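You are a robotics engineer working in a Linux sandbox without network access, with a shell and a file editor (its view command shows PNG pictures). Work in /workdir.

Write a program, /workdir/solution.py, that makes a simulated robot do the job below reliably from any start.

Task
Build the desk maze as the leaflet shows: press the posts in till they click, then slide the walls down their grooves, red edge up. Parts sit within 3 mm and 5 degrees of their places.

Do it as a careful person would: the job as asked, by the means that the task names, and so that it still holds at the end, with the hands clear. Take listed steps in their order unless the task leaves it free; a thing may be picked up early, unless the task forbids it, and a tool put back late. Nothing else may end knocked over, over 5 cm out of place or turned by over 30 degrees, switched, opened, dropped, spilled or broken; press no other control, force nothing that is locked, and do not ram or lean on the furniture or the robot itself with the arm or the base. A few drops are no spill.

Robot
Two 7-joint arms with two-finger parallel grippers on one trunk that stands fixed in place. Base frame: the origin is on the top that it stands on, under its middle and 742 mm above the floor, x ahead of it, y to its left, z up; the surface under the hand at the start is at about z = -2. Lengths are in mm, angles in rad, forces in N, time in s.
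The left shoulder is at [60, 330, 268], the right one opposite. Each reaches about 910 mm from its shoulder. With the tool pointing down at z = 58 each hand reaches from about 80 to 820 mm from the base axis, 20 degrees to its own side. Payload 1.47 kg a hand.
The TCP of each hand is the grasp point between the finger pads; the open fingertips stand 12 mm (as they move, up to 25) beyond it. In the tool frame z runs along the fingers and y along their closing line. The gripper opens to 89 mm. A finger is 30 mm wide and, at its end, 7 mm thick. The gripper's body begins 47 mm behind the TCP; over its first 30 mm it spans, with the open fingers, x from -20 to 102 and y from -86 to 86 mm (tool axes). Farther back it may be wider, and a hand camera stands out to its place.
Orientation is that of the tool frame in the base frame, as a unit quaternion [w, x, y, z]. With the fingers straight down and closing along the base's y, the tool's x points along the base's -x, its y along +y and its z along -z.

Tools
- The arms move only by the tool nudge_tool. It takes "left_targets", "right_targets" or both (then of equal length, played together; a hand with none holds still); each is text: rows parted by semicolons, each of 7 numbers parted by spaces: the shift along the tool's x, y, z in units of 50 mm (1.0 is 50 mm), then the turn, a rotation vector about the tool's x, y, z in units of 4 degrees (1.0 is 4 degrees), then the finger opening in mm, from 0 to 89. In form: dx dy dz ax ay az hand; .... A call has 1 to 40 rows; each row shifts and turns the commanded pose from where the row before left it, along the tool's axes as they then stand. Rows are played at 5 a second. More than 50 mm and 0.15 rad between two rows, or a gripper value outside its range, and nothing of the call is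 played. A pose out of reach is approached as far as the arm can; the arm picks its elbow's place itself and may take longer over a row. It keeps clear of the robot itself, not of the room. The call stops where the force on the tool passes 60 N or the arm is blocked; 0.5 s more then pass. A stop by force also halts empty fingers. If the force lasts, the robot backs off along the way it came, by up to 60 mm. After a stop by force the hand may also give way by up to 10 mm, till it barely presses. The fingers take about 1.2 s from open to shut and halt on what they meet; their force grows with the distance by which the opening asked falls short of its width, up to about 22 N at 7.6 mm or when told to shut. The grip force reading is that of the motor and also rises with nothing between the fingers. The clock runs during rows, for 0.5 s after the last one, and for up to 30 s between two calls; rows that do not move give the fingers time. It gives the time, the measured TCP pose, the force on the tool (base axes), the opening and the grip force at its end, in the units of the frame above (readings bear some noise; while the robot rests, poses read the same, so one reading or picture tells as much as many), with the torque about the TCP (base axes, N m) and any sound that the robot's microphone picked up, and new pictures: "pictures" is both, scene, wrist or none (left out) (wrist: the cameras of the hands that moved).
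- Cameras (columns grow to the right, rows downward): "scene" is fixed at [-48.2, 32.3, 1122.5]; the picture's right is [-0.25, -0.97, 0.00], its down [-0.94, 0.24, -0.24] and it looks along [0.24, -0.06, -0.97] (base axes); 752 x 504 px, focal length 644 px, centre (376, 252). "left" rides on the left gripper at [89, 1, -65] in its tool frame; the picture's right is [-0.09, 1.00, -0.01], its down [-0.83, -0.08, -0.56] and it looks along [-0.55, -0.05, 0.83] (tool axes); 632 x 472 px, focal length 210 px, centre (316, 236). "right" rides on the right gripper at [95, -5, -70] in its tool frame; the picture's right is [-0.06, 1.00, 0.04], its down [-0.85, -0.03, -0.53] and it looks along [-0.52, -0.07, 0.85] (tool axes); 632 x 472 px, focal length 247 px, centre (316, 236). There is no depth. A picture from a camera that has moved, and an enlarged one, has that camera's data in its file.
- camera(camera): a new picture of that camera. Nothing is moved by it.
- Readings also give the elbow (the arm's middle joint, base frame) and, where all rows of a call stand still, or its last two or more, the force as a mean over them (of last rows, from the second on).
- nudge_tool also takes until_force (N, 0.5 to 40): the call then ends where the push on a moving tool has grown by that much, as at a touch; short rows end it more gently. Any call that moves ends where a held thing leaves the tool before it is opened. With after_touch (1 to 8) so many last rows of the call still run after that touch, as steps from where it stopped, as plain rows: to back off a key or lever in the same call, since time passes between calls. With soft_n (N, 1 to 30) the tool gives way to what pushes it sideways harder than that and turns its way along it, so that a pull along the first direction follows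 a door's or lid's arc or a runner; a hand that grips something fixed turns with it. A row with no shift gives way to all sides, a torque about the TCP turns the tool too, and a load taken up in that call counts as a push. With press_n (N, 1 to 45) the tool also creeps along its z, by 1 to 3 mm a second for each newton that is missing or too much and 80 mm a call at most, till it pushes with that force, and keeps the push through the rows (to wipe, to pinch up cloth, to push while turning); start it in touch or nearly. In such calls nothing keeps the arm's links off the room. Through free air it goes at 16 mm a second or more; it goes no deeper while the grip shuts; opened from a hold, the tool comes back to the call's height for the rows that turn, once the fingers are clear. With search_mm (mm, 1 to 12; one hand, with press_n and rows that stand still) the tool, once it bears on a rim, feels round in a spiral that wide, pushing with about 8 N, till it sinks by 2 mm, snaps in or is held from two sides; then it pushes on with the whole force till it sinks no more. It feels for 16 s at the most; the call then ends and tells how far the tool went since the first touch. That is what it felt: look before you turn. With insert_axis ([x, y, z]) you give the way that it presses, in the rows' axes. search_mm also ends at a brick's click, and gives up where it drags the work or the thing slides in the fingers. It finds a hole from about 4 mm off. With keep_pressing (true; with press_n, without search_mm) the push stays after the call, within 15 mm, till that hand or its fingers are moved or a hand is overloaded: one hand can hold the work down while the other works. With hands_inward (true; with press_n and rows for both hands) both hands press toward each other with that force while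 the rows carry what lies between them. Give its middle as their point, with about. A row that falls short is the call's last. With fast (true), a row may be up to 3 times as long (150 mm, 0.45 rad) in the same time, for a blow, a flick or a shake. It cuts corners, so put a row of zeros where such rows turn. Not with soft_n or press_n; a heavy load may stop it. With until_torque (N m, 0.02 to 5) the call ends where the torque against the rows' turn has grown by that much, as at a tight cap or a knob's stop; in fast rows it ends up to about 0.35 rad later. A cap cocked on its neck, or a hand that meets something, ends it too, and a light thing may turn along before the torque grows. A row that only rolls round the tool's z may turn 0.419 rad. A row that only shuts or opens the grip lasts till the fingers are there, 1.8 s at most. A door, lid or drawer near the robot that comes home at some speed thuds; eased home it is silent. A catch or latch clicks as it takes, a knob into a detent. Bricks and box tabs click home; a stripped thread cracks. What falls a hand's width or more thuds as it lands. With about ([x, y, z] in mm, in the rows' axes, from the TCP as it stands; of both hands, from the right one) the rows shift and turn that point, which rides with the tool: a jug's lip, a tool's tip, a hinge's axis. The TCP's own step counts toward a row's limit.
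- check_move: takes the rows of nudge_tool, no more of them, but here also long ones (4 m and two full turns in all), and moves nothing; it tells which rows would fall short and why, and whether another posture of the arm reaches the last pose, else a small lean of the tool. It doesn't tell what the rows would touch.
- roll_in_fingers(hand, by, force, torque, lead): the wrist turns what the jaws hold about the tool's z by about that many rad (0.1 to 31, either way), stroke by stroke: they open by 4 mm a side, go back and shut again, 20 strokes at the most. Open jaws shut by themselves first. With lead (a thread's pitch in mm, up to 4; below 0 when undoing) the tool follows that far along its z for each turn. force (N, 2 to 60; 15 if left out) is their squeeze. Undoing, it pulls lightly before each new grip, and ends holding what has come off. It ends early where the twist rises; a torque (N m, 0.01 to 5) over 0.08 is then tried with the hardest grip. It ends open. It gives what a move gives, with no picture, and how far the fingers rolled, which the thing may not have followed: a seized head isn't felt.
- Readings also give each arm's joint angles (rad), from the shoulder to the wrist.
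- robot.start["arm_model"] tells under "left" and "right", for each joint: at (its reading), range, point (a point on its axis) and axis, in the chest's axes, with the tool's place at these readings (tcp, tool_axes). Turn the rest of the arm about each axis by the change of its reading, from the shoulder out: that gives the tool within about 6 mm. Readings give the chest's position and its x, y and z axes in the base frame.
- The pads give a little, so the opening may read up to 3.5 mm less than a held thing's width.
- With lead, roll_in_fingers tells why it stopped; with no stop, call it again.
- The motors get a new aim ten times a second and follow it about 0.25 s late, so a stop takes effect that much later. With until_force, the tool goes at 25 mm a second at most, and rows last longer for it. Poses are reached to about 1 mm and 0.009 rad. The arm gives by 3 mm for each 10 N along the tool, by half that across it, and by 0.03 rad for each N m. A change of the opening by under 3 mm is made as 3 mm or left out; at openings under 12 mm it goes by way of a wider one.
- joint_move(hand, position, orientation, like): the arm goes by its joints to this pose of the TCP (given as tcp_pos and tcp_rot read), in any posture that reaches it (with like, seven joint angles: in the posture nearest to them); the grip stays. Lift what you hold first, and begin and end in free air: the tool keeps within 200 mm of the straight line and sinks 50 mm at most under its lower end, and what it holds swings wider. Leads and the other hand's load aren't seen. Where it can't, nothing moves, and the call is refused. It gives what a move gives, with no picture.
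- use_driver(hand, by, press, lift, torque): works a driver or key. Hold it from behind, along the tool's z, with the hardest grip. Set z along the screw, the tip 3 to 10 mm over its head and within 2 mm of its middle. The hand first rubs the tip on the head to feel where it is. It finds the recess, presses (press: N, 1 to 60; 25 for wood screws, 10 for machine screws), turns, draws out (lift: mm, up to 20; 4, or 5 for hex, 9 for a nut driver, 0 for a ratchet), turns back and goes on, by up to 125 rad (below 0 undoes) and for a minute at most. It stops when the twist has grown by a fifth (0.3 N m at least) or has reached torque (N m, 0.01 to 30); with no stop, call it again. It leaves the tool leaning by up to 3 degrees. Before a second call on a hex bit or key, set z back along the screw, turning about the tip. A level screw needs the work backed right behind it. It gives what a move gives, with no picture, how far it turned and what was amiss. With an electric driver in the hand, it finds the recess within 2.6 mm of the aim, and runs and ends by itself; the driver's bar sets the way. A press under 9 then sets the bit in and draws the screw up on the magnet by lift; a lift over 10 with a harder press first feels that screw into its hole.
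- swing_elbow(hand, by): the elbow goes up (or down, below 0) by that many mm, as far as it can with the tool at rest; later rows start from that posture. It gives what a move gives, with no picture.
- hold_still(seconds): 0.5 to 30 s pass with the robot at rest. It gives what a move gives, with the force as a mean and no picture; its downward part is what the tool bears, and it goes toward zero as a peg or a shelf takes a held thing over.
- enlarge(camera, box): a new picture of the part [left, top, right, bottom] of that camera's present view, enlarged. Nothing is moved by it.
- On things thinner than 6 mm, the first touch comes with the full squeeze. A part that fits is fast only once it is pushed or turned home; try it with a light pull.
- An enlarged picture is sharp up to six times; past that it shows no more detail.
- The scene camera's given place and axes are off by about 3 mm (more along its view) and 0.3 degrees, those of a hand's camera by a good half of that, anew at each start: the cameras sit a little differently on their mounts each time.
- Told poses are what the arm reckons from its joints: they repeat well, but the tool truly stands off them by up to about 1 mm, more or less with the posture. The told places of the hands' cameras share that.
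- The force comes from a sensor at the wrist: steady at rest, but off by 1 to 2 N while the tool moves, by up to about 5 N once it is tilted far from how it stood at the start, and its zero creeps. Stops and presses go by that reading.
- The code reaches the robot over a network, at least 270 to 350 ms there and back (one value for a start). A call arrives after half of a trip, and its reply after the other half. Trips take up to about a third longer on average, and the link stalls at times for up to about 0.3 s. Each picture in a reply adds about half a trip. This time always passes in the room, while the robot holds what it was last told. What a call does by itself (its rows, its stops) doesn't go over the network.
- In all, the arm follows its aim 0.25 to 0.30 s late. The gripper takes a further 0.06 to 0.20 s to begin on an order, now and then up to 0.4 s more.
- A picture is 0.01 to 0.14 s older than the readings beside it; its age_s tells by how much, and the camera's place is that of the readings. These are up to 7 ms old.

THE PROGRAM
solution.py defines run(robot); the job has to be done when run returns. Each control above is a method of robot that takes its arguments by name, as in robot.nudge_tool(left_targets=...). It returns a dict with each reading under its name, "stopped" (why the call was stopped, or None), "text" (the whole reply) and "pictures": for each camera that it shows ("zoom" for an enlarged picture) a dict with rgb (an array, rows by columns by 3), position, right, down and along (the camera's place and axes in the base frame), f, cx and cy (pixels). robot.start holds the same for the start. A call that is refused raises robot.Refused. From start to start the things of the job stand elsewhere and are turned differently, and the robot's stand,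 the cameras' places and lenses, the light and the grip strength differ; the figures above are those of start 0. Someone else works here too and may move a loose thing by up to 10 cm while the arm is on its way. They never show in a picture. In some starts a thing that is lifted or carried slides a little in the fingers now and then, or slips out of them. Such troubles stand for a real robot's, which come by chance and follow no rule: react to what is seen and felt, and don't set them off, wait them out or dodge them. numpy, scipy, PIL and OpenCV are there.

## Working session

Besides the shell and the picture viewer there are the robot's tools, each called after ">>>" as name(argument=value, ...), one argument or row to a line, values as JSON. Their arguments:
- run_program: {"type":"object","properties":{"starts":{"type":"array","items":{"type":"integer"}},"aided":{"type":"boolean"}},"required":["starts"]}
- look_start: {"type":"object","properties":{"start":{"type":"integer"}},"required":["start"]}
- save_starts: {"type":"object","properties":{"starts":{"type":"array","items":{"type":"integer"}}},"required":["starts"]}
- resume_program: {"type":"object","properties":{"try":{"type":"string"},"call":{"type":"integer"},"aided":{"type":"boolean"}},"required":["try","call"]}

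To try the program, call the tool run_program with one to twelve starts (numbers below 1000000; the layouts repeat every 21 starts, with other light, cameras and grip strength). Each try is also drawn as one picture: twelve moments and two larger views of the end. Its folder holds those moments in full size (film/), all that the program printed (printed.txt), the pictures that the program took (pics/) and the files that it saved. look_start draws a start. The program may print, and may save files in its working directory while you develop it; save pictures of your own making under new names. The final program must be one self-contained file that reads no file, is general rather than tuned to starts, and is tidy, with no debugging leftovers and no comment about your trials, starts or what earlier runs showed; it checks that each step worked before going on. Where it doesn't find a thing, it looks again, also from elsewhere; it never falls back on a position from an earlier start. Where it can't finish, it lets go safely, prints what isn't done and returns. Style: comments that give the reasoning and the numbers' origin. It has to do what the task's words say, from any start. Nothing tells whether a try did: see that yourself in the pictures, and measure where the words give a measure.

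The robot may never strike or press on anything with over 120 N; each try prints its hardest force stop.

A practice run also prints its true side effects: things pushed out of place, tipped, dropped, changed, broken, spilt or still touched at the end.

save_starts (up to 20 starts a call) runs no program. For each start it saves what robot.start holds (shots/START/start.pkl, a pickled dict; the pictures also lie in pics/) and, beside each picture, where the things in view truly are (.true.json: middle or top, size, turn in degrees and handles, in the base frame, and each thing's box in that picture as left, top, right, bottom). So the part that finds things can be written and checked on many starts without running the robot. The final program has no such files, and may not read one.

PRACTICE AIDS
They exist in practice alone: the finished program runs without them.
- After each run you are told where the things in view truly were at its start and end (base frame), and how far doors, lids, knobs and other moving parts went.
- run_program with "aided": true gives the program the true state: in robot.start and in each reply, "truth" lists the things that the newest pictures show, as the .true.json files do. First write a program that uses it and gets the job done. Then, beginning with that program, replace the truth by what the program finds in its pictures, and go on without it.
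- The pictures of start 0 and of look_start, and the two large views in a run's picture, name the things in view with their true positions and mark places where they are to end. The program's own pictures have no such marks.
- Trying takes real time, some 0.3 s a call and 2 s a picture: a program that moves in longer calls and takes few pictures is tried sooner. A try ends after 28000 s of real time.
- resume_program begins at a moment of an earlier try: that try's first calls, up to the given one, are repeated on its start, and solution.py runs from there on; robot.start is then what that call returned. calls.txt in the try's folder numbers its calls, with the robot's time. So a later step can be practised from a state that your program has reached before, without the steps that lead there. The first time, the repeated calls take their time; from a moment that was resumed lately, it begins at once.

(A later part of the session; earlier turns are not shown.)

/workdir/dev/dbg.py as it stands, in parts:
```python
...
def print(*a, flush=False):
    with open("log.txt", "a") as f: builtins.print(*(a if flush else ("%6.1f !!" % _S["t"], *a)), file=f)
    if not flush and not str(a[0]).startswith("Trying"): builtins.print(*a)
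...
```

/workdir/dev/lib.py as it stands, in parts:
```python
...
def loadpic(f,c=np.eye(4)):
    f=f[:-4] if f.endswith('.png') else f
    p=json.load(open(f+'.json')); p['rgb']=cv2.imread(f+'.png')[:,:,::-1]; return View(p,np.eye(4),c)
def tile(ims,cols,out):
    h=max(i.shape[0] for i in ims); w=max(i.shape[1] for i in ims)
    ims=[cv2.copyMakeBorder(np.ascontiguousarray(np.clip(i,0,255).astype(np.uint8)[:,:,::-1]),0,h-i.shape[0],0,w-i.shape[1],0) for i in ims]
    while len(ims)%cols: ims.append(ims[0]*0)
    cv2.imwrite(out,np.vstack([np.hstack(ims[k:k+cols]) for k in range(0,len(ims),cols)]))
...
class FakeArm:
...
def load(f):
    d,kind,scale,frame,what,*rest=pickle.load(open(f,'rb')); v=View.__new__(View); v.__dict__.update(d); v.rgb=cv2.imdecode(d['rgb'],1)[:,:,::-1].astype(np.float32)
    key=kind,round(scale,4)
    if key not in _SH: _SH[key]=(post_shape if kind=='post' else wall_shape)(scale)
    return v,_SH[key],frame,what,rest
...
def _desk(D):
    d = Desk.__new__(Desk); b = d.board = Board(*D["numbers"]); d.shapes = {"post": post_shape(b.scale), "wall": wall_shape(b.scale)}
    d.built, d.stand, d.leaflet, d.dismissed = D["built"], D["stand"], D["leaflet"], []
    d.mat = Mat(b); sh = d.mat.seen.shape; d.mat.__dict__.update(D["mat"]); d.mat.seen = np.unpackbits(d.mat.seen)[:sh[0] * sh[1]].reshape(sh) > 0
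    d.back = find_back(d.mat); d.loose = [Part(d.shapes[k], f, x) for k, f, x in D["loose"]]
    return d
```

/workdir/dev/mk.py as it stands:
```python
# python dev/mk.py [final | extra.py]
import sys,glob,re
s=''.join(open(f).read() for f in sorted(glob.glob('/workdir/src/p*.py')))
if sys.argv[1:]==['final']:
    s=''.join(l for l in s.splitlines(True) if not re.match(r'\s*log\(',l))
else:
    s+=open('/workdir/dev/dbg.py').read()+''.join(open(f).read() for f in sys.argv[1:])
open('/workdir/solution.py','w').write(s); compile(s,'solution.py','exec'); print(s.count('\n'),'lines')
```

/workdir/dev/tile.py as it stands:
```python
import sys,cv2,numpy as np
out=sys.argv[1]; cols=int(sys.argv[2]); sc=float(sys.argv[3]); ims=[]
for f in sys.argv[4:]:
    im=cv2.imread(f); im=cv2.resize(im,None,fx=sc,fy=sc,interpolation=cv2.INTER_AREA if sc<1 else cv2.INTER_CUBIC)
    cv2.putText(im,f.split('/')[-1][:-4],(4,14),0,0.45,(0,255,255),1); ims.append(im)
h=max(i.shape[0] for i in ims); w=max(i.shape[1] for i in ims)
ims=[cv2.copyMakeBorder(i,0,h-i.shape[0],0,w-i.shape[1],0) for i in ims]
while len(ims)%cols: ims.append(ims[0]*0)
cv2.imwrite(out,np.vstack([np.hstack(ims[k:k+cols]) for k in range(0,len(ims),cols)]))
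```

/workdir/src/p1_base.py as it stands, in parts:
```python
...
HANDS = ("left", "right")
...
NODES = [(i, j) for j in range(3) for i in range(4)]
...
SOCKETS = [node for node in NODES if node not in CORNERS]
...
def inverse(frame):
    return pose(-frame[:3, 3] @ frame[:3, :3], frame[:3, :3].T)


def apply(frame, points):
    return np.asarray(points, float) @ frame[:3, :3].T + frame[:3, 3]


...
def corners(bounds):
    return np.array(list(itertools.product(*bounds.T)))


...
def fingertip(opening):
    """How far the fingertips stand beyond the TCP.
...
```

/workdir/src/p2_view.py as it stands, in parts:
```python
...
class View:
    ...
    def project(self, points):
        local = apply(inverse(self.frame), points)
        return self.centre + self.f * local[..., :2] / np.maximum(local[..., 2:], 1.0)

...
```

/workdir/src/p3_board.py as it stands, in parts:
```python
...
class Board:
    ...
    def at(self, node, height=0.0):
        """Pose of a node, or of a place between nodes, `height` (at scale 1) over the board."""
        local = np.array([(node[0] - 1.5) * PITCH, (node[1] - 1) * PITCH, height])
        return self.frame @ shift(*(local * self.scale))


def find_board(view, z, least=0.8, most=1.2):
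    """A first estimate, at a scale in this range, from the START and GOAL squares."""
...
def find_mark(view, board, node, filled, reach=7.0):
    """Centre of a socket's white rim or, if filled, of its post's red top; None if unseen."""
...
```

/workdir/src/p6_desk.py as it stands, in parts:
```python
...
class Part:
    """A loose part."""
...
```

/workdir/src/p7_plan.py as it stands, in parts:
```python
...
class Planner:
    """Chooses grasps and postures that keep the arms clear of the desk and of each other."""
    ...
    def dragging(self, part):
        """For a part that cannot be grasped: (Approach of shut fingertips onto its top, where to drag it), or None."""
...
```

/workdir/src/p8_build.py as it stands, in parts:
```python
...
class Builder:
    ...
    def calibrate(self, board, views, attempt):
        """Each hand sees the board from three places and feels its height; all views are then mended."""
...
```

```bash
cd /workdir/dev; cat > t30.py <<'E'
from lib import *
R='/workdir/runs/033_start145/pics/'
fs=sorted(glob.glob(R+'0*_*t.png'))[4:]
ims=[]
for f in fs:
    v=loadpic(f); v.hand=f.split('_')[-1][:-4]
    b=find_board(v,10.0)
    print(f[-14:],v.eye,None if b is None else b.numbers, None if b is None else [ (None if (p:=find_mark(v,b,n,False)) is None else np.round((p-b.at(n)[:3,3])[:2],1).tolist()) for n in SOCKETS])
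    im=np.ascontiguousarray(v.rgb.copy())
    if b:
        for n in NODES: cv2.circle(im,tuple(v.project(b.at(n)[:3,3]).round().astype(int).tolist()),5,(0,255,255),1)
    ims.append(im)
tile([cv2.resize(i,None,fx=.7,fy=.7,interpolation=cv2.INTER_AREA) for i in ims[6:]],3,'../view/a.png')
E
python t30.py
cat > e13.py <<'E'

def _run(robot):
    robot.camera(camera="scene")
    robot.hold_still(seconds=1.5)
    robot.camera(camera="scene")
E
python mk.py e13.py
```

```text
s/008_left.png [304.4 518.2 369.3] None None
s/010_left.png [303.8 289.3 368.9] None None
s/013_left.png [311.6 292.  369.5] None None
/017_right.png [ 298.3 -521.3  366.8] None None
/019_right.png [ 298.4 -291.4  366.6] [319.4   60.03  10.    -1.46   1.09] [[0.2, -0.1], [0.1, -0.1], [0.3, 0.4], [0.2, -0.1], [0.0, -0.2], [-0.1, -0.3], [-0.1, -0.7], [-0.1, -0.7]]
/022_right.png [ 318.4 -290.6  366.8] None None
s/027_left.png [254.2 -25.8 245.5] [322.54  60.96  10.    -1.47   1.09] [[-0.3, -0.1], [-0.3, 0.0], [-0.4, -0.4], [-0.4, -0.1], [-0.3, 0.1], [-0.4, 0.2], [-0.8, -0.3], [-0.6, 0.0]]
s/029_left.png [234.5 154.  244.7] [322.77  59.47  10.    -1.46   1.09] [[-0.2, 0.1], [-0.6, 0.1], [0.1, -0.4], [-0.3, -0.3], [-0.6, -0.3], [-0.9, -0.2], [-0.4, -0.7], [-0.9, -0.6]]
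s/032_left.png [422.7  56.9 244.4] [319.81  56.79  10.    -1.47   1.09] [[0.4, -0.0], [0.4, 0.1], [0.4, -0.3], [0.3, -0.1], [0.3, -0.0], [0.2, 0.1], [0.2, -0.2], [0.1, -0.1]]
/041_right.png [233.6 136.6 243. ] [320.89  58.54  10.    -1.47   1.09] [[-0.1, 0.0], [-0.2, 0.2], [-0.5, -0.3], [-0.5, 0.0], [-0.3, 0.2], [-0.2, 0.0], [-0.6, 0.0], [-0.4, 0.1]]
/043_right.png [252.3 -41.6 243.1] [320.53  59.45  10.    -1.46   1.09] [[-0.2, 0.1], [-0.4, 0.2], [-0.2, -0.4], [-0.3, -0.1], [-0.4, 0.1], [-0.6, -0.0], [-0.4, -0.3], [-0.4, -0.1]]
/046_right.png [423.5  75.2 242.6] [320.31  57.15  10.    -1.46   1.09] [[0.2, 0.1], [-0.1, -0.0], [0.8, -0.3], [0.6, -0.1], [0.4, -0.1], [0.2, -0.0], [0.5, -0.4], [0.3, -0.1]]
2196 lines
```

View /workdir/view/a.png

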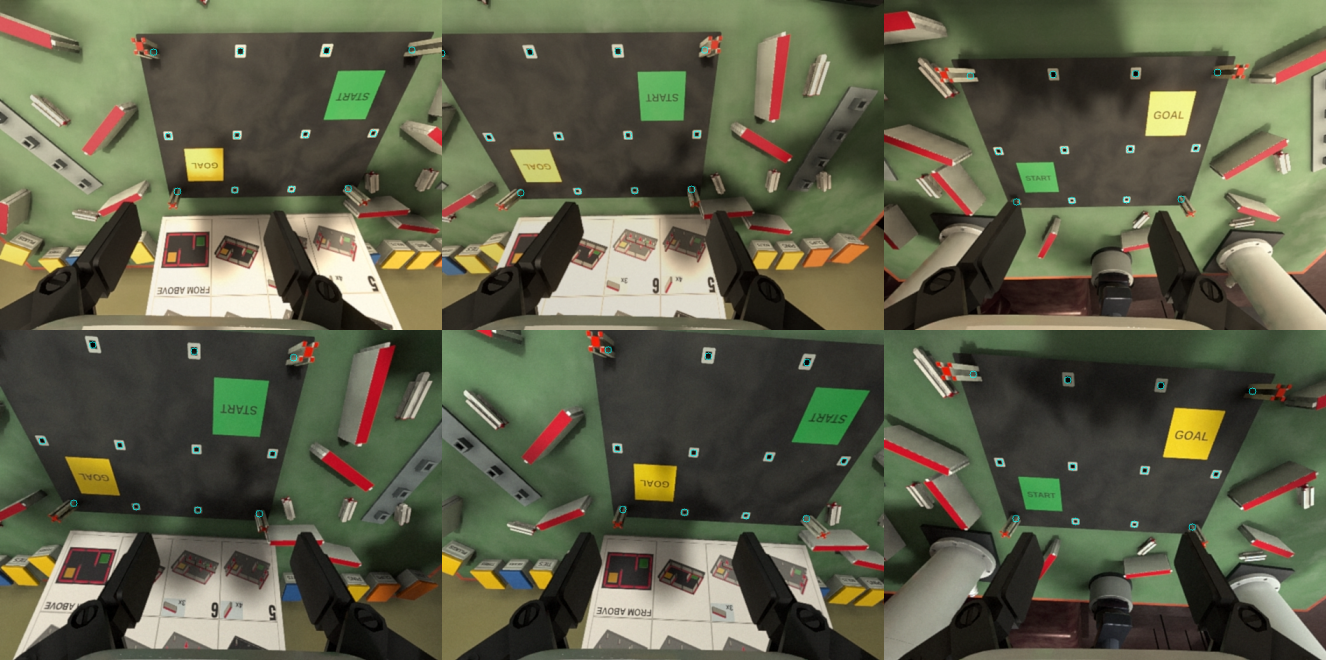

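>>> resume_program(
  try="033_start144",
  call=447,
)

```text
start 144: the program ran to its end; ended at 990 s after 3 calls; force stops 0; side effects: dm post is still touched; picture: runs/034_start144/film.png
truly, at the start (base frame, mm): short wall middle [133.0, 176.0, 12.0], turned 91.0 degrees; short wall middle [471.0, 517.0, 12.0], turned 82.0 degrees; short wall middle [576.0, -258.0, 12.0], turned 65.0 degrees; short wall middle [236.0, 329.0, 12.0], turned 131.0 degrees; short wall middle [93.0, -169.0, 12.0], turned -105.0 degrees; short wall middle [355.0, 310.0, 12.0], turned -106.0 degrees; short wall middle [177.0, -398.0, 12.0], turned 8.0 degrees; short wall middle [422.0, 308.0, 12.0], turned -108.0 degrees; short wall middle [271.0, -240.0, 12.0], turned 23.0 degrees; short wall middle [587.0, 382.0, 12.0], turned -68.0 degrees; short wall middle [586.0, -356.0, 12.0], turned -111.0 degrees; grooved post middle [587.0, 261.0, 1.0], turned 81.0 degrees; grooved post middle [522.0, 109.0, -1.0], turned -42.0 degrees; grooved post middle [222.0, 230.0, -1.0], turned 44.0 degrees; grooved post middle [503.0, 420.0, -1.0], turned -73.0 degrees; grooved post middle [153.0, -23.0, -1.0], turned 117.0 degrees
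truly, at the end (base frame, mm): short wall middle [133.0, 176.0, 12.0], turned 91.0 degrees; short wall middle [379.0, -428.0, 12.0], turned -53.0 degrees; short wall middle [471.0, 517.0, 12.0], turned 82.0 degrees; short wall middle [576.0, -258.0, 12.0], turned 65.0 degrees; short wall middle [236.0, 329.0, 12.0], turned 131.0 degrees; short wall middle [93.0, -169.0, 12.0], turned -105.0 degrees; short wall middle [355.0, 310.0, 12.0], turned -106.0 degrees; short wall middle [177.0, -398.0, 12.0], turned 8.0 degrees; short wall middle [422.0, 308.0, 12.0], turned -108.0 degrees; short wall middle [271.0, -240.0, 12.0], turned 23.0 degrees; short wall middle [587.0, 382.0, 12.0], turned -68.0 degrees; short wall middle [586.0, -356.0, 12.0], turned -111.0 degrees; grooved post middle [590.0, 256.0, 111.0], turned 94.0 degrees; grooved post middle [365.0, -113.0, 25.0], turned 178.0 degrees; grooved post middle [160.0, 292.0, -1.0], turned 105.0 degrees; grooved post middle [370.0, 182.0, 24.0], turned 179.0 degrees
```

```bash
cd /workdir/dev; cat > t30.py <<'E'
from lib import *
R='/workdir/runs/033_start145/pics/'
fs=sorted(glob.glob(R+'0*_*t.png'))[4:]
V=[]
for f in fs:
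    v=loadpic(f); v.hand=f.split('_')[-1][:-4]; V.append(v)
b=find_board(V[4],16.0); print(b.numbers)
rng=np.random.default_rng(0)
for k in range(25):
    t={h:rng.uniform(8.5,10.5) for h in HANDS}
    try: B,c=calibrate(V[6:],b,t); print(B.numbers,end='; ')
    except Trouble as e: print(e)
E
python t30.py; ls ../runs/034_start144/pics; python tile.py ../view/a.png 2 0.9 $(ls ../runs/034_start144/pics/*scene.png | tail -2)
```

```text
[319.05  54.12  16.    -1.46   1.07]
[320.93  58.24   9.41  -1.47   1.08]; [320.92  58.24   8.56  -1.47   1.08]; [320.93  58.24  10.23  -1.47   1.08]; [320.93  58.24   9.84  -1.47   1.08]; [320.93  58.24   9.98  -1.47   1.08]; [320.93  58.23   9.32  -1.47   1.08]; [320.93  58.23   9.39  -1.47   1.08]; [320.93  58.24   9.41  -1.47   1.08]; [320.93  58.24   9.9   -1.47   1.08]; [320.93  58.24   9.22  -1.47   1.08]; [320.92  58.24   8.65  -1.47   1.08]; [320.93  58.24   9.82  -1.47   1.08]; [320.93  58.24   9.5   -1.47   1.08]; [320.93  58.24  10.48  -1.47   1.08]; [320.93  58.24   9.84  -1.47   1.08]; [320.93  58.24   9.58  -1.47   1.08]; [320.93  58.24   9.36  -1.47   1.08]; [320.93  58.24   9.34  -1.47   1.08]; [320.93  58.24   9.88  -1.47   1.08]; [320.93  58.24   9.79  -1.47   1.08]; [320.93  58.24   9.39  -1.47   1.08]; [320.93  58.24   9.43  -1.47   1.08]; [320.93  58.24   9.78  -1.47   1.08]; [320.93  58.24   9.35  -1.47   1.08]; [320.93  58.24   9.42  -1.47   1.08]; 499_scene.json
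499_scene.png
501_scene.json
501_scene.png
```

View /workdir/view/a.png

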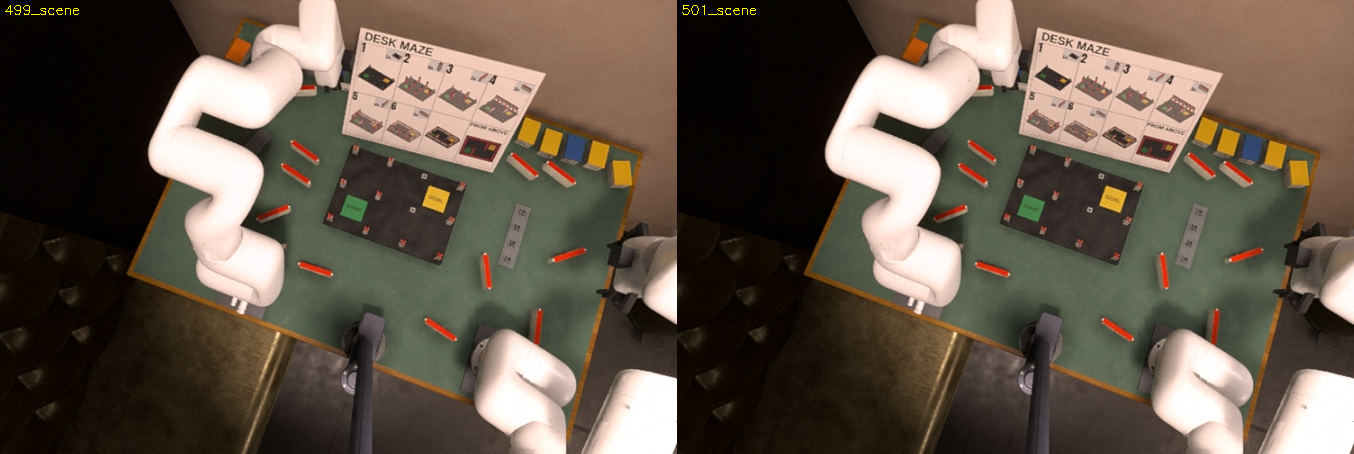

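```bash
cd /workdir/dev; head -5 ../runs/033_start145/log.txt | cut -c1-300
```

```text
  91.1 board [320.9 58.2 10.0 1.67 -1.08] (10.53,9.53) (([-0.30 -0.36 -0.50],[-1.72 -1.31 1.17]),([0.30 0.36 0.50],[-1.31 -0.03 1.77])) 
lf.arms.values()], views)
                                    ~~~~^^^^^^^^^^^^^^^^^^^^^^^^^^^^^^^^^^^^^^^^^^^^^^^^^^^^^^^^^^^^^^^^^^
  File "solution.py", line 1033, in __init__
    self.shapes = {"post": post_shape(board.scale), "wall": wall_shape(board.scale)}
```

>>> resume_program(
  try="033_start144",
  call=448,
)

```text
start 144: the program ran to its end; ended at 991 s after 3 calls; force stops 0; side effects: dm post is still touched; picture: runs/035_start144/film.png
truly, at the start (base frame, mm): short wall middle [133.0, 176.0, 12.0], turned 91.0 degrees; short wall middle [471.0, 517.0, 12.0], turned 82.0 degrees; short wall middle [576.0, -258.0, 12.0], turned 65.0 degrees; short wall middle [236.0, 329.0, 12.0], turned 131.0 degrees; short wall middle [93.0, -169.0, 12.0], turned -105.0 degrees; short wall middle [355.0, 310.0, 12.0], turned -106.0 degrees; short wall middle [177.0, -398.0, 12.0], turned 8.0 degrees; short wall middle [422.0, 308.0, 12.0], turned -108.0 degrees; short wall middle [271.0, -240.0, 12.0], turned 23.0 degrees; short wall middle [587.0, 382.0, 12.0], turned -68.0 degrees; short wall middle [586.0, -356.0, 12.0], turned -111.0 degrees; grooved post middle [587.0, 261.0, 1.0], turned 81.0 degrees; grooved post middle [522.0, 109.0, -1.0], turned -42.0 degrees; grooved post middle [222.0, 230.0, -1.0], turned 44.0 degrees; grooved post middle [503.0, 420.0, -1.0], turned -73.0 degrees; grooved post middle [153.0, -23.0, -1.0], turned 117.0 degrees
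truly, at the end (base frame, mm): short wall middle [133.0, 176.0, 12.0], turned 91.0 degrees; short wall middle [379.0, -428.0, 12.0], turned -53.0 degrees; short wall middle [471.0, 517.0, 12.0], turned 82.0 degrees; short wall middle [576.0, -258.0, 12.0], turned 65.0 degrees; short wall middle [236.0, 329.0, 12.0], turned 131.0 degrees; short wall middle [93.0, -169.0, 12.0], turned -105.0 degrees; short wall middle [355.0, 310.0, 12.0], turned -106.0 degrees; short wall middle [177.0, -398.0, 12.0], turned 8.0 degrees; short wall middle [422.0, 308.0, 12.0], turned -108.0 degrees; short wall middle [271.0, -240.0, 12.0], turned 23.0 degrees; short wall middle [587.0, 382.0, 12.0], turned -68.0 degrees; short wall middle [586.0, -356.0, 12.0], turned -111.0 degrees; grooved post middle [590.0, 257.0, 156.0], turned 93.0 degrees; grooved post middle [365.0, -113.0, 25.0], turned 178.0 degrees; grooved post middle [160.0, 292.0, -1.0], turned 105.0 degrees; grooved post middle [370.0, 182.0, 24.0], turned 179.0 degrees
```

>>> resume_program(
  try="033_start144",
  call=449,
)

```text
start 144: the program ran to its end; ended at 993 s after 3 calls; force stops 0; side effects: club stock was pushed out of place; club stock was pushed out of place; dm post is still touched; picture: runs/036_start144/film.png
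truly, at the start (base frame, mm): short wall middle [133.0, 176.0, 12.0], turned 91.0 degrees; short wall middle [471.0, 517.0, 12.0], turned 82.0 degrees; short wall middle [576.0, -258.0, 12.0], turned 65.0 degrees; short wall middle [236.0, 329.0, 12.0], turned 131.0 degrees; short wall middle [93.0, -169.0, 12.0], turned -105.0 degrees; short wall middle [355.0, 310.0, 12.0], turned -106.0 degrees; short wall middle [177.0, -398.0, 12.0], turned 8.0 degrees; short wall middle [422.0, 308.0, 12.0], turned -108.0 degrees; short wall middle [271.0, -240.0, 12.0], turned 23.0 degrees; short wall middle [587.0, 382.0, 12.0], turned -68.0 degrees; short wall middle [586.0, -356.0, 12.0], turned -111.0 degrees; grooved post middle [587.0, 261.0, 1.0], turned 81.0 degrees; grooved post middle [522.0, 109.0, -1.0], turned -42.0 degrees; grooved post middle [222.0, 230.0, -1.0], turned 44.0 degrees; grooved post middle [503.0, 420.0, -1.0], turned -73.0 degrees; grooved post middle [153.0, -23.0, -1.0], turned 117.0 degrees
truly, at the end (base frame, mm): short wall middle [133.0, 176.0, 12.0], turned 91.0 degrees; short wall middle [379.0, -428.0, 12.0], turned -53.0 degrees; short wall middle [471.0, 517.0, 12.0], turned 82.0 degrees; short wall middle [584.0, -367.0, 12.0], turned 38.0 degrees; short wall middle [236.0, 329.0, 12.0], turned 131.0 degrees; short wall middle [93.0, -169.0, 12.0], turned -105.0 degrees; short wall middle [355.0, 310.0, 12.0], turned -106.0 degrees; short wall middle [177.0, -398.0, 12.0], turned 8.0 degrees; short wall middle [422.0, 308.0, 12.0], turned -108.0 degrees; short wall middle [271.0, -240.0, 12.0], turned 22.0 degrees; short wall middle [587.0, 382.0, 12.0], turned -68.0 degrees; short wall middle [592.0, -391.0, 12.0], turned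 -136.0 degrees; grooved post middle [390.0, -3.0, 174.0], turned 90.0 degrees; grooved post middle [160.0, 292.0, -1.0], turned 105.0 degrees; grooved post middle [298.0, 173.0, 24.0], turned -171.0 degrees; grooved post middle [217.0, 60.0, 24.0], turned -171.0 degrees
```

```bash
cd /workdir/dev; python tile.py ../view/a.png 2 0.85 ../runs/033_start144/film/05_691s.png $(ls ../runs/034_start144/pics/*scene.png | tail -1) $(ls ../runs/035_start144/pics/*scene.png | tail -1) $(ls ../runs/036_start144/pics/*scene.png | head -1)
```

```text
(no output)
```

View /workdir/view/a.png

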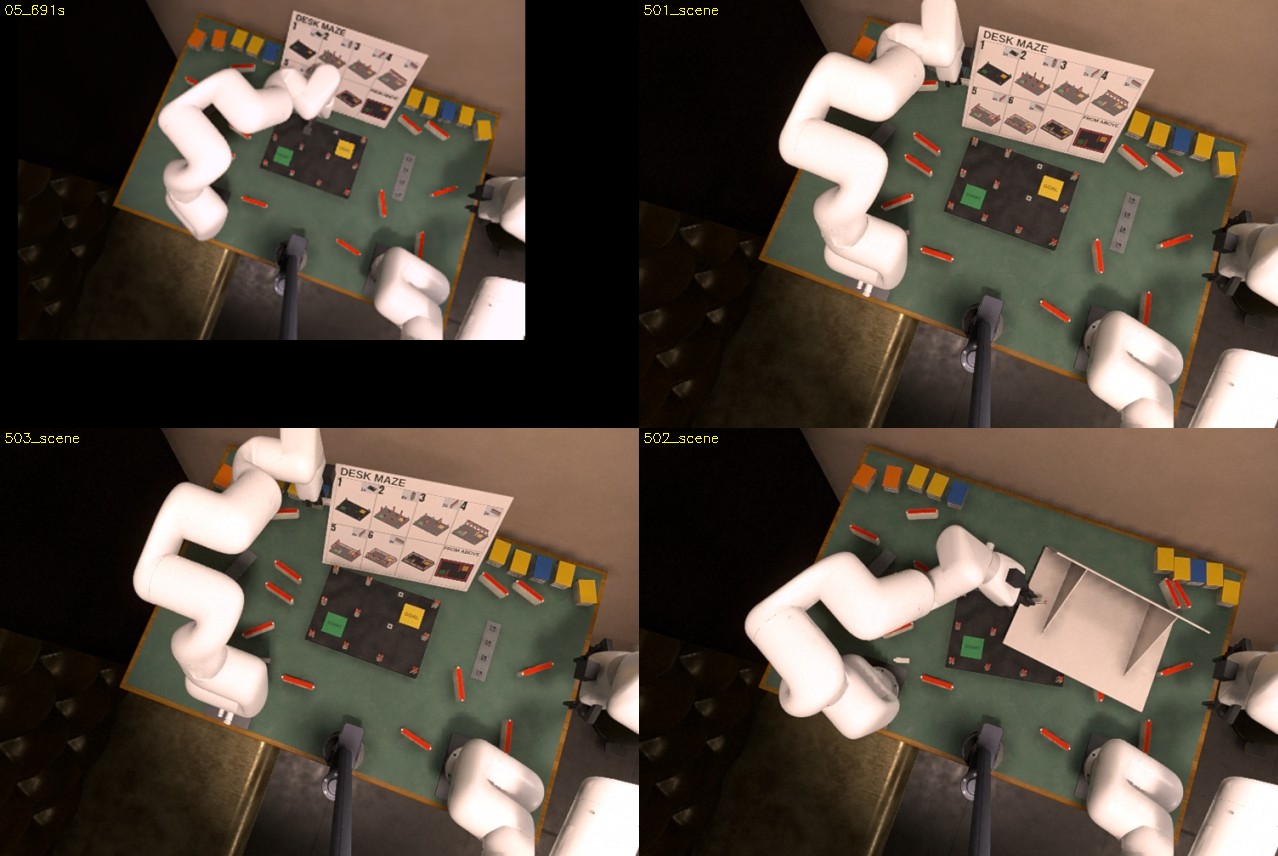

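```bash
cd /workdir/dev; cat > t31.py <<'E'
from lib import *
R='/workdir/runs/033_start144/'
v,sh,fr,what,rest=load(R+'d051.pkl'); d=_desk(rest[0])
st=pickle.load(open('/workdir/shots/0/start.pkl','rb')); pl=Planner({h:FakeArm(st,h) for h in HANDS}); pl.desk=d
for n in (56,58,59,64):
    v,sh,fr,what,rest=load(R+'d%03d.pkl'%n)
    print(n,apply(inverse(d.leaflet[0])@fr,corners(sh.bounds)).T, d.leaflet[1][:,0])
v,sh,fr,what,rest=load(R+'d059.pkl'); p=Part(d.shapes['post'],fr); d.loose.append(p)
t=time.time(); w,by=pl.dragging(p); print(time.time()-t,w.cost,w.tool,by,fr, apply(w.tool,(0,0,fingertip(0))))
E
python t31.py; grep -n " 9[0-3][0-9]\.[0-9] s" ../runs/033_start144/calls.txt; cat ../src/p4_parts.py
```

```text
413:413 901.8 s joint_move
414:414 903.1 s nudge_tool
415:415 903.4 s enlarge
416:416 909.7 s nudge_tool
417:417 911.0 s nudge_tool
418:418 917.1 s joint_move
419:419 918.6 s nudge_tool
420:420 920.3 s nudge_tool
421:421 924.5 s nudge_tool
422:422 925.5 s nudge_tool
423:423 928.8 s nudge_tool
424:424 929.9 s nudge_tool
425:425 931.8 s nudge_tool
426:426 934.2 s joint_move
427:427 936.3 s nudge_tool
428:428 936.6 s camera
429:429 937.3 s enlarge
# -------------------------------------------------------------------------- the parts

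FITS = 0.58  # the picture of a part bears out 0.7 or more of its edges, that of another thing under 0.5
OUTER, INNER, RED = range(3)  # kinds of edges: white on a darker ground, white on white, red on anything


class Shape:
    """A part as white and red boxes, with points along their edges for fitting.

    The origin is the middle of the part's body and z points to its red face.
    """

    def __init__(self, kind, white, red, scale, spacing):
        self.kind, self.scale = kind, scale
        self.boxes = scale * np.array([*white, *red])
        self.bounds = np.array([self.boxes.min((0, 1)), self.boxes.max((0, 1))])
        self.size = self.bounds[1] - self.bounds[0]
        rows = []
        for k, bounds in enumerate(self.boxes):
            is_red = k >= len(white)
            others = np.delete(self.boxes, k, 0)[is_red * len(white):]
            for along, a, b in itertools.product(range(3), (0, 1), (0, 1)):
                u, v = (along + 1) % 3, (along + 2) % 3
                low, high = bounds[:, along]
                gap = spacing / 2 if high - low < 15 else spacing  # short edges fix the ends
                count = int((high - low) / gap) if high - low > 1 else 0
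                for t in (np.arange(count) + 1) / (count + 1):
                    point = np.zeros(3)
                    point[[along, u, v]] = low + t * (high - low), bounds[a, u], bounds[b, v]
                    faces = (2 * a - 1) * np.eye(3)[u], (2 * b - 1) * np.eye(3)[v]
                    if not ((others[:, 0] < point + 0.01) & (point - 0.01 < others[:, 1])).all(1).any():
                        rows.append((point, np.eye(3)[along], faces, is_red))
        self.points, self.tangents, self.faces, self.red = (np.array(c) for c in zip(*rows))

    def edges(self, view, frame, every=1):
        """The edge points that face the camera, their outward normals in the picture, and their kinds."""
        eye = apply(inverse(frame), view.eye)
        facing = (np.einsum("nkd,nd->nk", self.faces, eye - self.points) > 0).sum(1)
        chosen = np.flatnonzero((facing == 1) | (facing == 2) & ~self.red)[::every]
        chosen = chosen[~crossed(self.points[chosen], eye, self.boxes)]
        points, tangents = self.points[chosen], self.tangents[chosen]
        out = unit(np.cross(tangents, eye - points))
        out *= np.where(np.sum(out * self.faces[chosen].sum(1), 1, keepdims=True) < 0, -1, 1)
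        backed = crossed(2 * (points + 0.4 * out) - eye, eye, self.boxes) | (facing[chosen] == 2)
        # An edge and the eye span a plane; its normal, in the camera's axes, is that of the edge's image.
        normals = unit(out @ (inverse(view.frame) @ frame)[:2, :3].T)
        return points, normals, np.where(self.red[chosen], RED, np.where(backed, INNER, OUTER))


def post_shape(scale):
    top, half = HEIGHT / 2, WIDTH / 2
    signs = list(itertools.product((-1, 1), repeat=2))
    ribs = [box((a * GROOVE / 2, a * half), (b * GROOVE / 2, b * half), (-top, top - CAP)) for a, b in signs]
    # The peg's last 2.5 mm taper to half its width.
    core = [box(CORE, CORE, (2.5 - top - PEG, top - CAP)), box(CORE / 2, CORE / 2, (-top - PEG, 0.9 - top - PEG))]
    caps = [box((a * CORE / 2, a * half), (b * CORE / 2, b * half), (top - CAP, top)) for a, b in signs]
    return Shape("post", ribs + core, caps + [box(CORE, CORE, (top - CAP, top))], scale, 1.2)


def wall_shape(scale):
    top = HEIGHT / 2
    white = [box(WALL_BODY, WIDTH, (-top, top - CAP)), box(WALL_LENGTH, TONGUE, (-top, top - CAP))]
    return Shape("wall", white, [box(WALL_BODY, WIDTH, (top - CAP, top))], scale, 2.0)


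def nudged(frame, axes, change):
    """`frame` shifted along and turned about `axes` by the six numbers of `change`."""
    return pose(frame[:3, 3] + axes @ change[:3], rotation(axes @ change[3:]) @ frame[:3, :3])


def edge_layers(view):
    """Brightness and redness. White stands out best in the red channel, as the mat is green."""
    return np.log(view.rgb[..., 0] + 8), 2 * np.clip(redness(view.rgb), 0.1, 0.9)


def strength(white, red, kinds):
    """How well a fall in brightness or redness suits an edge. In shade, white may be the darker side."""
    return np.where(kinds == RED, red, np.maximum(white, np.where(kinds == INNER, -1, -0.4) * white))


def match_part(view, shape, guesses, axes, spread, solids):
    """Slide each guess over a coarse map of the picture's edges: [(score, guess, shift along axes)]."""
    cell = max(shape.size.max() / 55 * view.pixels_per_mm(guesses[0][:3, 3]), 1.0)
    small = [cv2.resize(layer, None, fx=1 / cell, fy=1 / cell, interpolation=cv2.INTER_AREA)
             for layer in edge_layers(view)]
    slopes = [(cv2.Sobel(layer, -1, 1, 0) + 1j * cv2.Sobel(layer, -1, 0, 1)) / -4 for layer in small]
    known = cv2.resize(view.covered([grown(solid, 1.5) for solid in solids]), small[0].shape[::-1])
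    maps = np.full((3, 24, *np.add(known.shape, 2)), 0.15, np.float32)
    for kind, k in itertools.product(range(3), range(24)):
        falls = [(slope * np.exp(-1j * k * np.pi / 12)).real for slope in slopes]
        white, red = (fall * (fall / (np.abs(slope) + 1e-6)) ** 10 for fall, slope in zip(falls, slopes))
        answer = np.tanh(np.maximum(strength(white, red, kind), 0) / 0.25).astype(np.float32)
        answer = cv2.GaussianBlur(cv2.dilate(answer, None), (0, 0), 0.8)
        maps[kind, k, 1:-1, 1:-1] = np.where(known, 0.15 + 0.3 * answer, answer)  # those edges are spoken for

    middle = guesses[0][:3, 3]
    effect = (view.project(middle + axes.T) - view.project(middle)).T * spread[:3] / cell
    reach = np.ceil(np.abs(effect).sum(1)).astype(int)
    steps = np.mgrid[-reach[0]:reach[0] + 1, -reach[1]:reach[1] + 1].reshape(2, -1).T
    shifts = steps @ np.linalg.pinv(effect).T
    steps, shifts = (column[np.abs(shifts).max(1) <= 1] for column in (steps, shifts))
    matches = []
    for guess in guesses:
        points, normals, kinds = shape.edges(view, guess, every=3)
        cells = ((view.project(apply(guess, points)) + 0.5) // cell).astype(int) + 1
        columns, rows = (np.clip(cells[:, k] + steps[:, k, None], 0, maps.shape[3 - k] - 1) for k in (0, 1))
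        directions = np.round(bearing(normals.T) * 12 / np.pi).astype(int) % 24
        score = maps[kinds, directions, rows, columns] @ weights(normals) - 0.02 * np.sum(shifts ** 2, 1)
        matches.append((score.max(), guess, shifts[score.argmax()] * spread[:3]))
    return sorted(matches, key=lambda match: -match[0])


def lengthwise(normals):
    """Which edge points belong to the long sides. Those fit wherever the part has slid along them."""
    return np.abs(normals @ np.linalg.eigh(normals.T @ normals)[1][:, 1]) > 0.9


def weights(normals):
    """Weights that give the ends as much say as the long sides."""
    sides = lengthwise(normals)
    return 0.5 / np.where(sides, sides.sum(), (~sides).sum())


def fit_part(view, shape, guesses, axes, spread, solids=(), tries=2):
    """Lay a part's edges on those of the picture.

    `spread` says how far the part may be from a guess, along and about `axes`. The
    guesses that match best are refined by least squares on the edges found nearby.
    Returns the best pose and the share of its edges that the picture bears out.
    """
    density = view.pixels_per_mm(guesses[0][:3, 3])
    spread = np.asarray(spread, float)
    layers = [cv2.GaussianBlur(layer, (0, 0), max(0.15 * density, 0.9)) for layer in edge_layers(view)]

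    def refine(guess, change):
        for reach in (shape.size.max() / 25, shape.size.max() / 40, 1.0, 0.7, 0.7):
            frame = nudged(guess, axes, change)
            points, normals, kinds = shape.edges(view, frame)
            shown = view.shows(apply(frame, points), solids, border=6)
            columns, rows = view.project(apply(frame, points[shown])).round().astype(int).T
            shown[shown] = (kinds[shown] != INNER) | (view.rgb[rows, columns, 0] < 246)  # lost in the glare
            points, normals, kinds = points[shown], normals[shown], kinds[shown]
            if len(points) < 25:
                return guess, 0.0
            pixels = view.project(apply(frame, points))
            offsets = np.linspace(-1, 1, 41) * max(reach * density, 2.5)
            inner, outer = ((pixels + (offsets[:, None, None] + gap) * normals).astype(np.float32)
                            for gap in (-1.5, 1.5))
            slope = strength(*(cv2.remap(layer, inner, None, cv2.INTER_LINEAR, borderMode=cv2.BORDER_REPLICATE)
                               - cv2.remap(layer, outer, None, cv2.INTER_LINEAR, borderMode=cv2.BORDER_REPLICATE)
                               for layer in layers), kinds)
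            # Of several edges within reach, a near one goes before a stronger one.
            crests = (slope[1:-1] >= slope[:-2]) & (slope[1:-1] > slope[2:]) & (slope[1:-1] > 0.05)
            merit = crests * np.tanh(slope[1:-1] / 0.2) * (1 - 0.7 * (offsets[1:-1, None] / offsets[-1]) ** 2)
            found, trust = offsets[1:-1][merit.argmax(0)], merit.max(0)

            def misfit(x):
                moved = view.project(apply(nudged(guess, axes, x), points)) - pixels
                across = (np.sum(moved * normals, 1) - found) / density / 0.15
                # Points on one edge err alike, so all of them count as some 20 sightings.
                return np.r_[np.sign(across) * np.sqrt(np.log1p(across ** 2) * trust * 20 / len(points)),
                             2 * x / spread]

            change = least_squares(misfit, change, x_scale=spread, max_nfev=12).x
        borne_out = np.minimum(2 * trust, 1) * (np.abs(found) < max(0.35 * density, 1))
        sides = lengthwise(normals)
        return nudged(guess, axes, change), np.sqrt(np.prod([borne_out[group].sum() / max(group.sum(), 8)
                                                            for group in (sides, ~sides)]))

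    return max((refine(guess, np.r_[moved, 0, 0, 0])
                for _, guess, moved in match_part(view, shape, guesses, axes, spread, solids)[:tries]),
               key=lambda fit: fit[1])


def resting_poses(shape, frame, eye, levels, pitches=(0,), roll_step=90):
    """Ways in which a part that is seen about like `frame` may rest on one of these levels."""
    long = shape.size.argmax()
    flat = turn(y=np.pi / 2) if long == 2 else np.eye(4)  # its length along x
    # A post's four sides are alike but not its ends; a wall's ends are alike but not its sides.
    rolls = np.arange(0, 90 if long == 2 else 360, roll_step)
    yaws = bearing(frame[:, long]) / DEG + np.add.outer((0, 180)[:1 + (long == 2)], np.arange(-28, 29, 7)).ravel()
    ray = apply(frame, shape.bounds.mean(0)) - eye
    poses = []
    for level, yaw, pitch, roll in itertools.product(levels, yaws, pitches, rolls):
        turned = turn(z=yaw * DEG) @ turn(y=pitch * DEG) @ turn(x=roll * DEG) @ flat
        height = level + np.abs(turned[2, :3]) @ shape.size / 2
        poses.append(shift(*(eye + ray * (height - eye[2]) / ray[2])) @ turned @ shift(*-shape.bounds.mean(0)))
    return poses


def locate_part(view, shape, frame, levels, solids):
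    """Fit a loose part that is near `frame`: first as lying level; then as propped, raised or on its end."""
    reach = max(shape.size.max() / 4, 14)
    level = fit_part(view, shape, resting_poses(shape, frame, view.eye, levels),
                     np.eye(3), (reach, reach, 0.5, 0.02, 0.02, 0.15), solids, tries=3)
    if level[1] > 0.72:
        return level
    # A wall's whole red top leaves no doubt of it, even with its sides lost in the shade.
    tops = [top for z in levels for top in spot_walls(view, z, shape.scale) if apart(top, frame) < HEIGHT]
    if tops and shape.kind == "wall":
        top, share = fit_part(view, shape, tops, np.eye(3), (3, 3, 0.5, 0.02, 0.02, 0.05), solids)
        if share > max(0.45, level[1] - 0.05):
            return top, max(share, FITS)
    guesses = (resting_poses(shape, frame, view.eye, levels, (*range(-35, 36, 7), 90), 15)
               + resting_poses(shape, frame, view.eye, max(levels) + np.array([WIDTH, HEIGHT])))
    propped = fit_part(view, shape, guesses, np.eye(3), (reach, reach, 5, 0.2, 0.2, 0.2), solids, tries=6)
    return propped if propped[1] > level[1] + 0.1 else level


def spot_walls(view, level, scale):
    """Poses of walls that stand on `level`, found by their red tops."""
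    red = redness(cv2.GaussianBlur(view.rgb, (0, 0), 0.6))
    found = []
    for frame, length, width, fill, colours in patches(view, red > 0.4, level + HEIGHT * scale):
        if (abs(length / scale - WALL_BODY) < 9 and 7 < width / scale < 19 and fill > 0.6
                and np.median(redness(colours)) > 0.5):
            found.append(frame @ shift(z=-HEIGHT / 2 * scale))
    return found


def spot_bars(view, centre, half, length, width):
    """White bars of this size on the level of `centre`: [(pose, contrast)], x along the bar.

    A bar counts by the least of its contrasts to the strips along both sides and
    across both ends, so longer or broader white things do not answer.
    """
    step = length / 20
    image, to_base = view.flattened(shift(*centre), half, step)
    # White is bright in both red and blue; the mat and the board are dark in both.
    dim, bright = np.moveaxis(np.log(np.sort(image[..., ::2], 2) + 8), 2, 0).copy()
    size = int((length / 2 + 18) / step)
    y, x = np.mgrid[-size:size + 1, -size:size + 1] * step
    angles = np.arange(18) * 10 * DEG
    scores = []
    for angle in angles:
        along, across = x * np.cos(angle) + y * np.sin(angle), y * np.cos(angle) - x * np.sin(angle)

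        def mean(layer, a0, a1, c0, c1):
            area = ((along >= a0) & (along <= a1) & (across >= c0) & (across <= c1)).astype(np.float32)
            return cv2.filter2D(layer, -1, area / area.sum(), borderType=cv2.BORDER_REPLICATE)

        a, c = length / 2, width / 2
        inside = np.min([mean(dim, k * a / 3.3, (k + 2) * a / 3.3, 1 - c, c - 1) for k in (-3, -1, 1)], 0)
        around = np.sort([mean(bright, -a, a, c + 5, c + 10), mean(bright, -a, a, -c - 10, -c - 5),
                          mean(bright, a + 8, a + 14, -c, c), mean(bright, -a - 14, -a - 8, -c, c)], 0)
        scores.append(inside - 0.6 * around[3] - 0.4 * around[2])
    best, which = np.max(scores, 0), np.argmax(scores, 0)
    tops = (best == ndimage.maximum_filter(best, 17)) & (best > 0.1)
    return [(pose(to_base((c, r))) @ turn(z=angles[which[r, c]]), best[r, c]) for r, c in np.argwhere(tops)]Traceback (most recent call last):
  File "/workdir/dev/t31.py", line 3, in <module>
    v,sh,fr,what,rest=load(R+'d051.pkl'); d=_desk(rest[0])
                                            ^^^^^
NameError: name '_desk' is not defined. Did you mean: 'Desk'?
```

```bash
cd /workdir/dev; sed -i '1a from lib import _desk' t31.py; python t31.py
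```

```text
56 [[-255.39 -211.73 -252.49 -208.83 -254.18 -210.51 -251.28 -207.61]
 [  28.6    27.16   34.68   33.25   17.9    16.46   23.99   22.55]
 [ -23.63  -12.21  -33.94  -22.51  -29.61  -18.19  -39.92  -28.49]] [-211.  215.]
58 [[-254.25 -210.36 -251.34 -207.46 -254.24 -210.36 -251.34 -207.46]
 [  28.18   22.84   34.19   28.85   17.53   12.19   23.54   18.2 ]
 [ -24.12  -14.91  -34.46  -25.26  -30.3   -21.1   -40.65  -31.44]] [-211.  215.]
59 [[-254.75 -210.55 -252.24 -208.03 -254.74 -210.53 -252.22 -208.01]
 [  27.73   23.17   33.77   29.2    17.07   12.5    23.11   18.54]
 [ -23.42  -15.41  -33.86  -25.85  -29.58  -21.57  -40.02  -32.01]] [-211.  215.]
64 [[-256.99 -214.54 -252.94 -210.5  -255.86 -213.41 -251.81 -209.36]
 [  29.11   25.29   35.09   31.27   18.39   14.57   24.37   20.55]
 [ -23.9    -8.97  -33.88  -18.94  -29.86  -14.93  -39.84  -24.9 ]] [-211.  215.]
1.5498056411743164 1.5596423727210273 [[ -0.6    0.68   0.41 587.1 ]
 [  0.56   0.73  -0.39 272.5 ]
 [ -0.56   0.    -0.83  32.79]
 [  0.     0.     0.     1.  ]] [-21.61  39.47   0.  ] [[  0.     0.97  -0.23 586.24]
 [ -0.    -0.23  -0.97 257.24]
 [ -1.     0.     0.    -0.81]
 [  0.     0.     0.     1.  ]] [597.15 263.11  12.69]
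```

```bash
cd /workdir/dev; cat > t32.py <<'E'
from lib import *
from lib import _desk
R='/workdir/runs/033_start144/'
v,sh,fr,what,rest=load(R+'d051.pkl'); d=_desk(rest[0]); S,B=d.leaflet; ims=[]
for n in (51,56,58,61):
    v=load(R+'d%03d.pkl'%n)[0]; im=np.ascontiguousarray(v.rgb.copy())
    P=[(x,y,0) for x in B[:,0] for y in np.arange(0,325,3)]+[(x,0,0) for x in np.arange(B[0,0],B[1,0],3)]
    for q in v.project(apply(S,P)): 
        if np.abs(q).max()<2000: cv2.circle(im,tuple(q.round().astype(int).tolist()),1,(0,255,255),-1)
    ims.append(im)
tile(ims,2,'../view/a.png')
E
python t32.py
```

```text
(no output)
```

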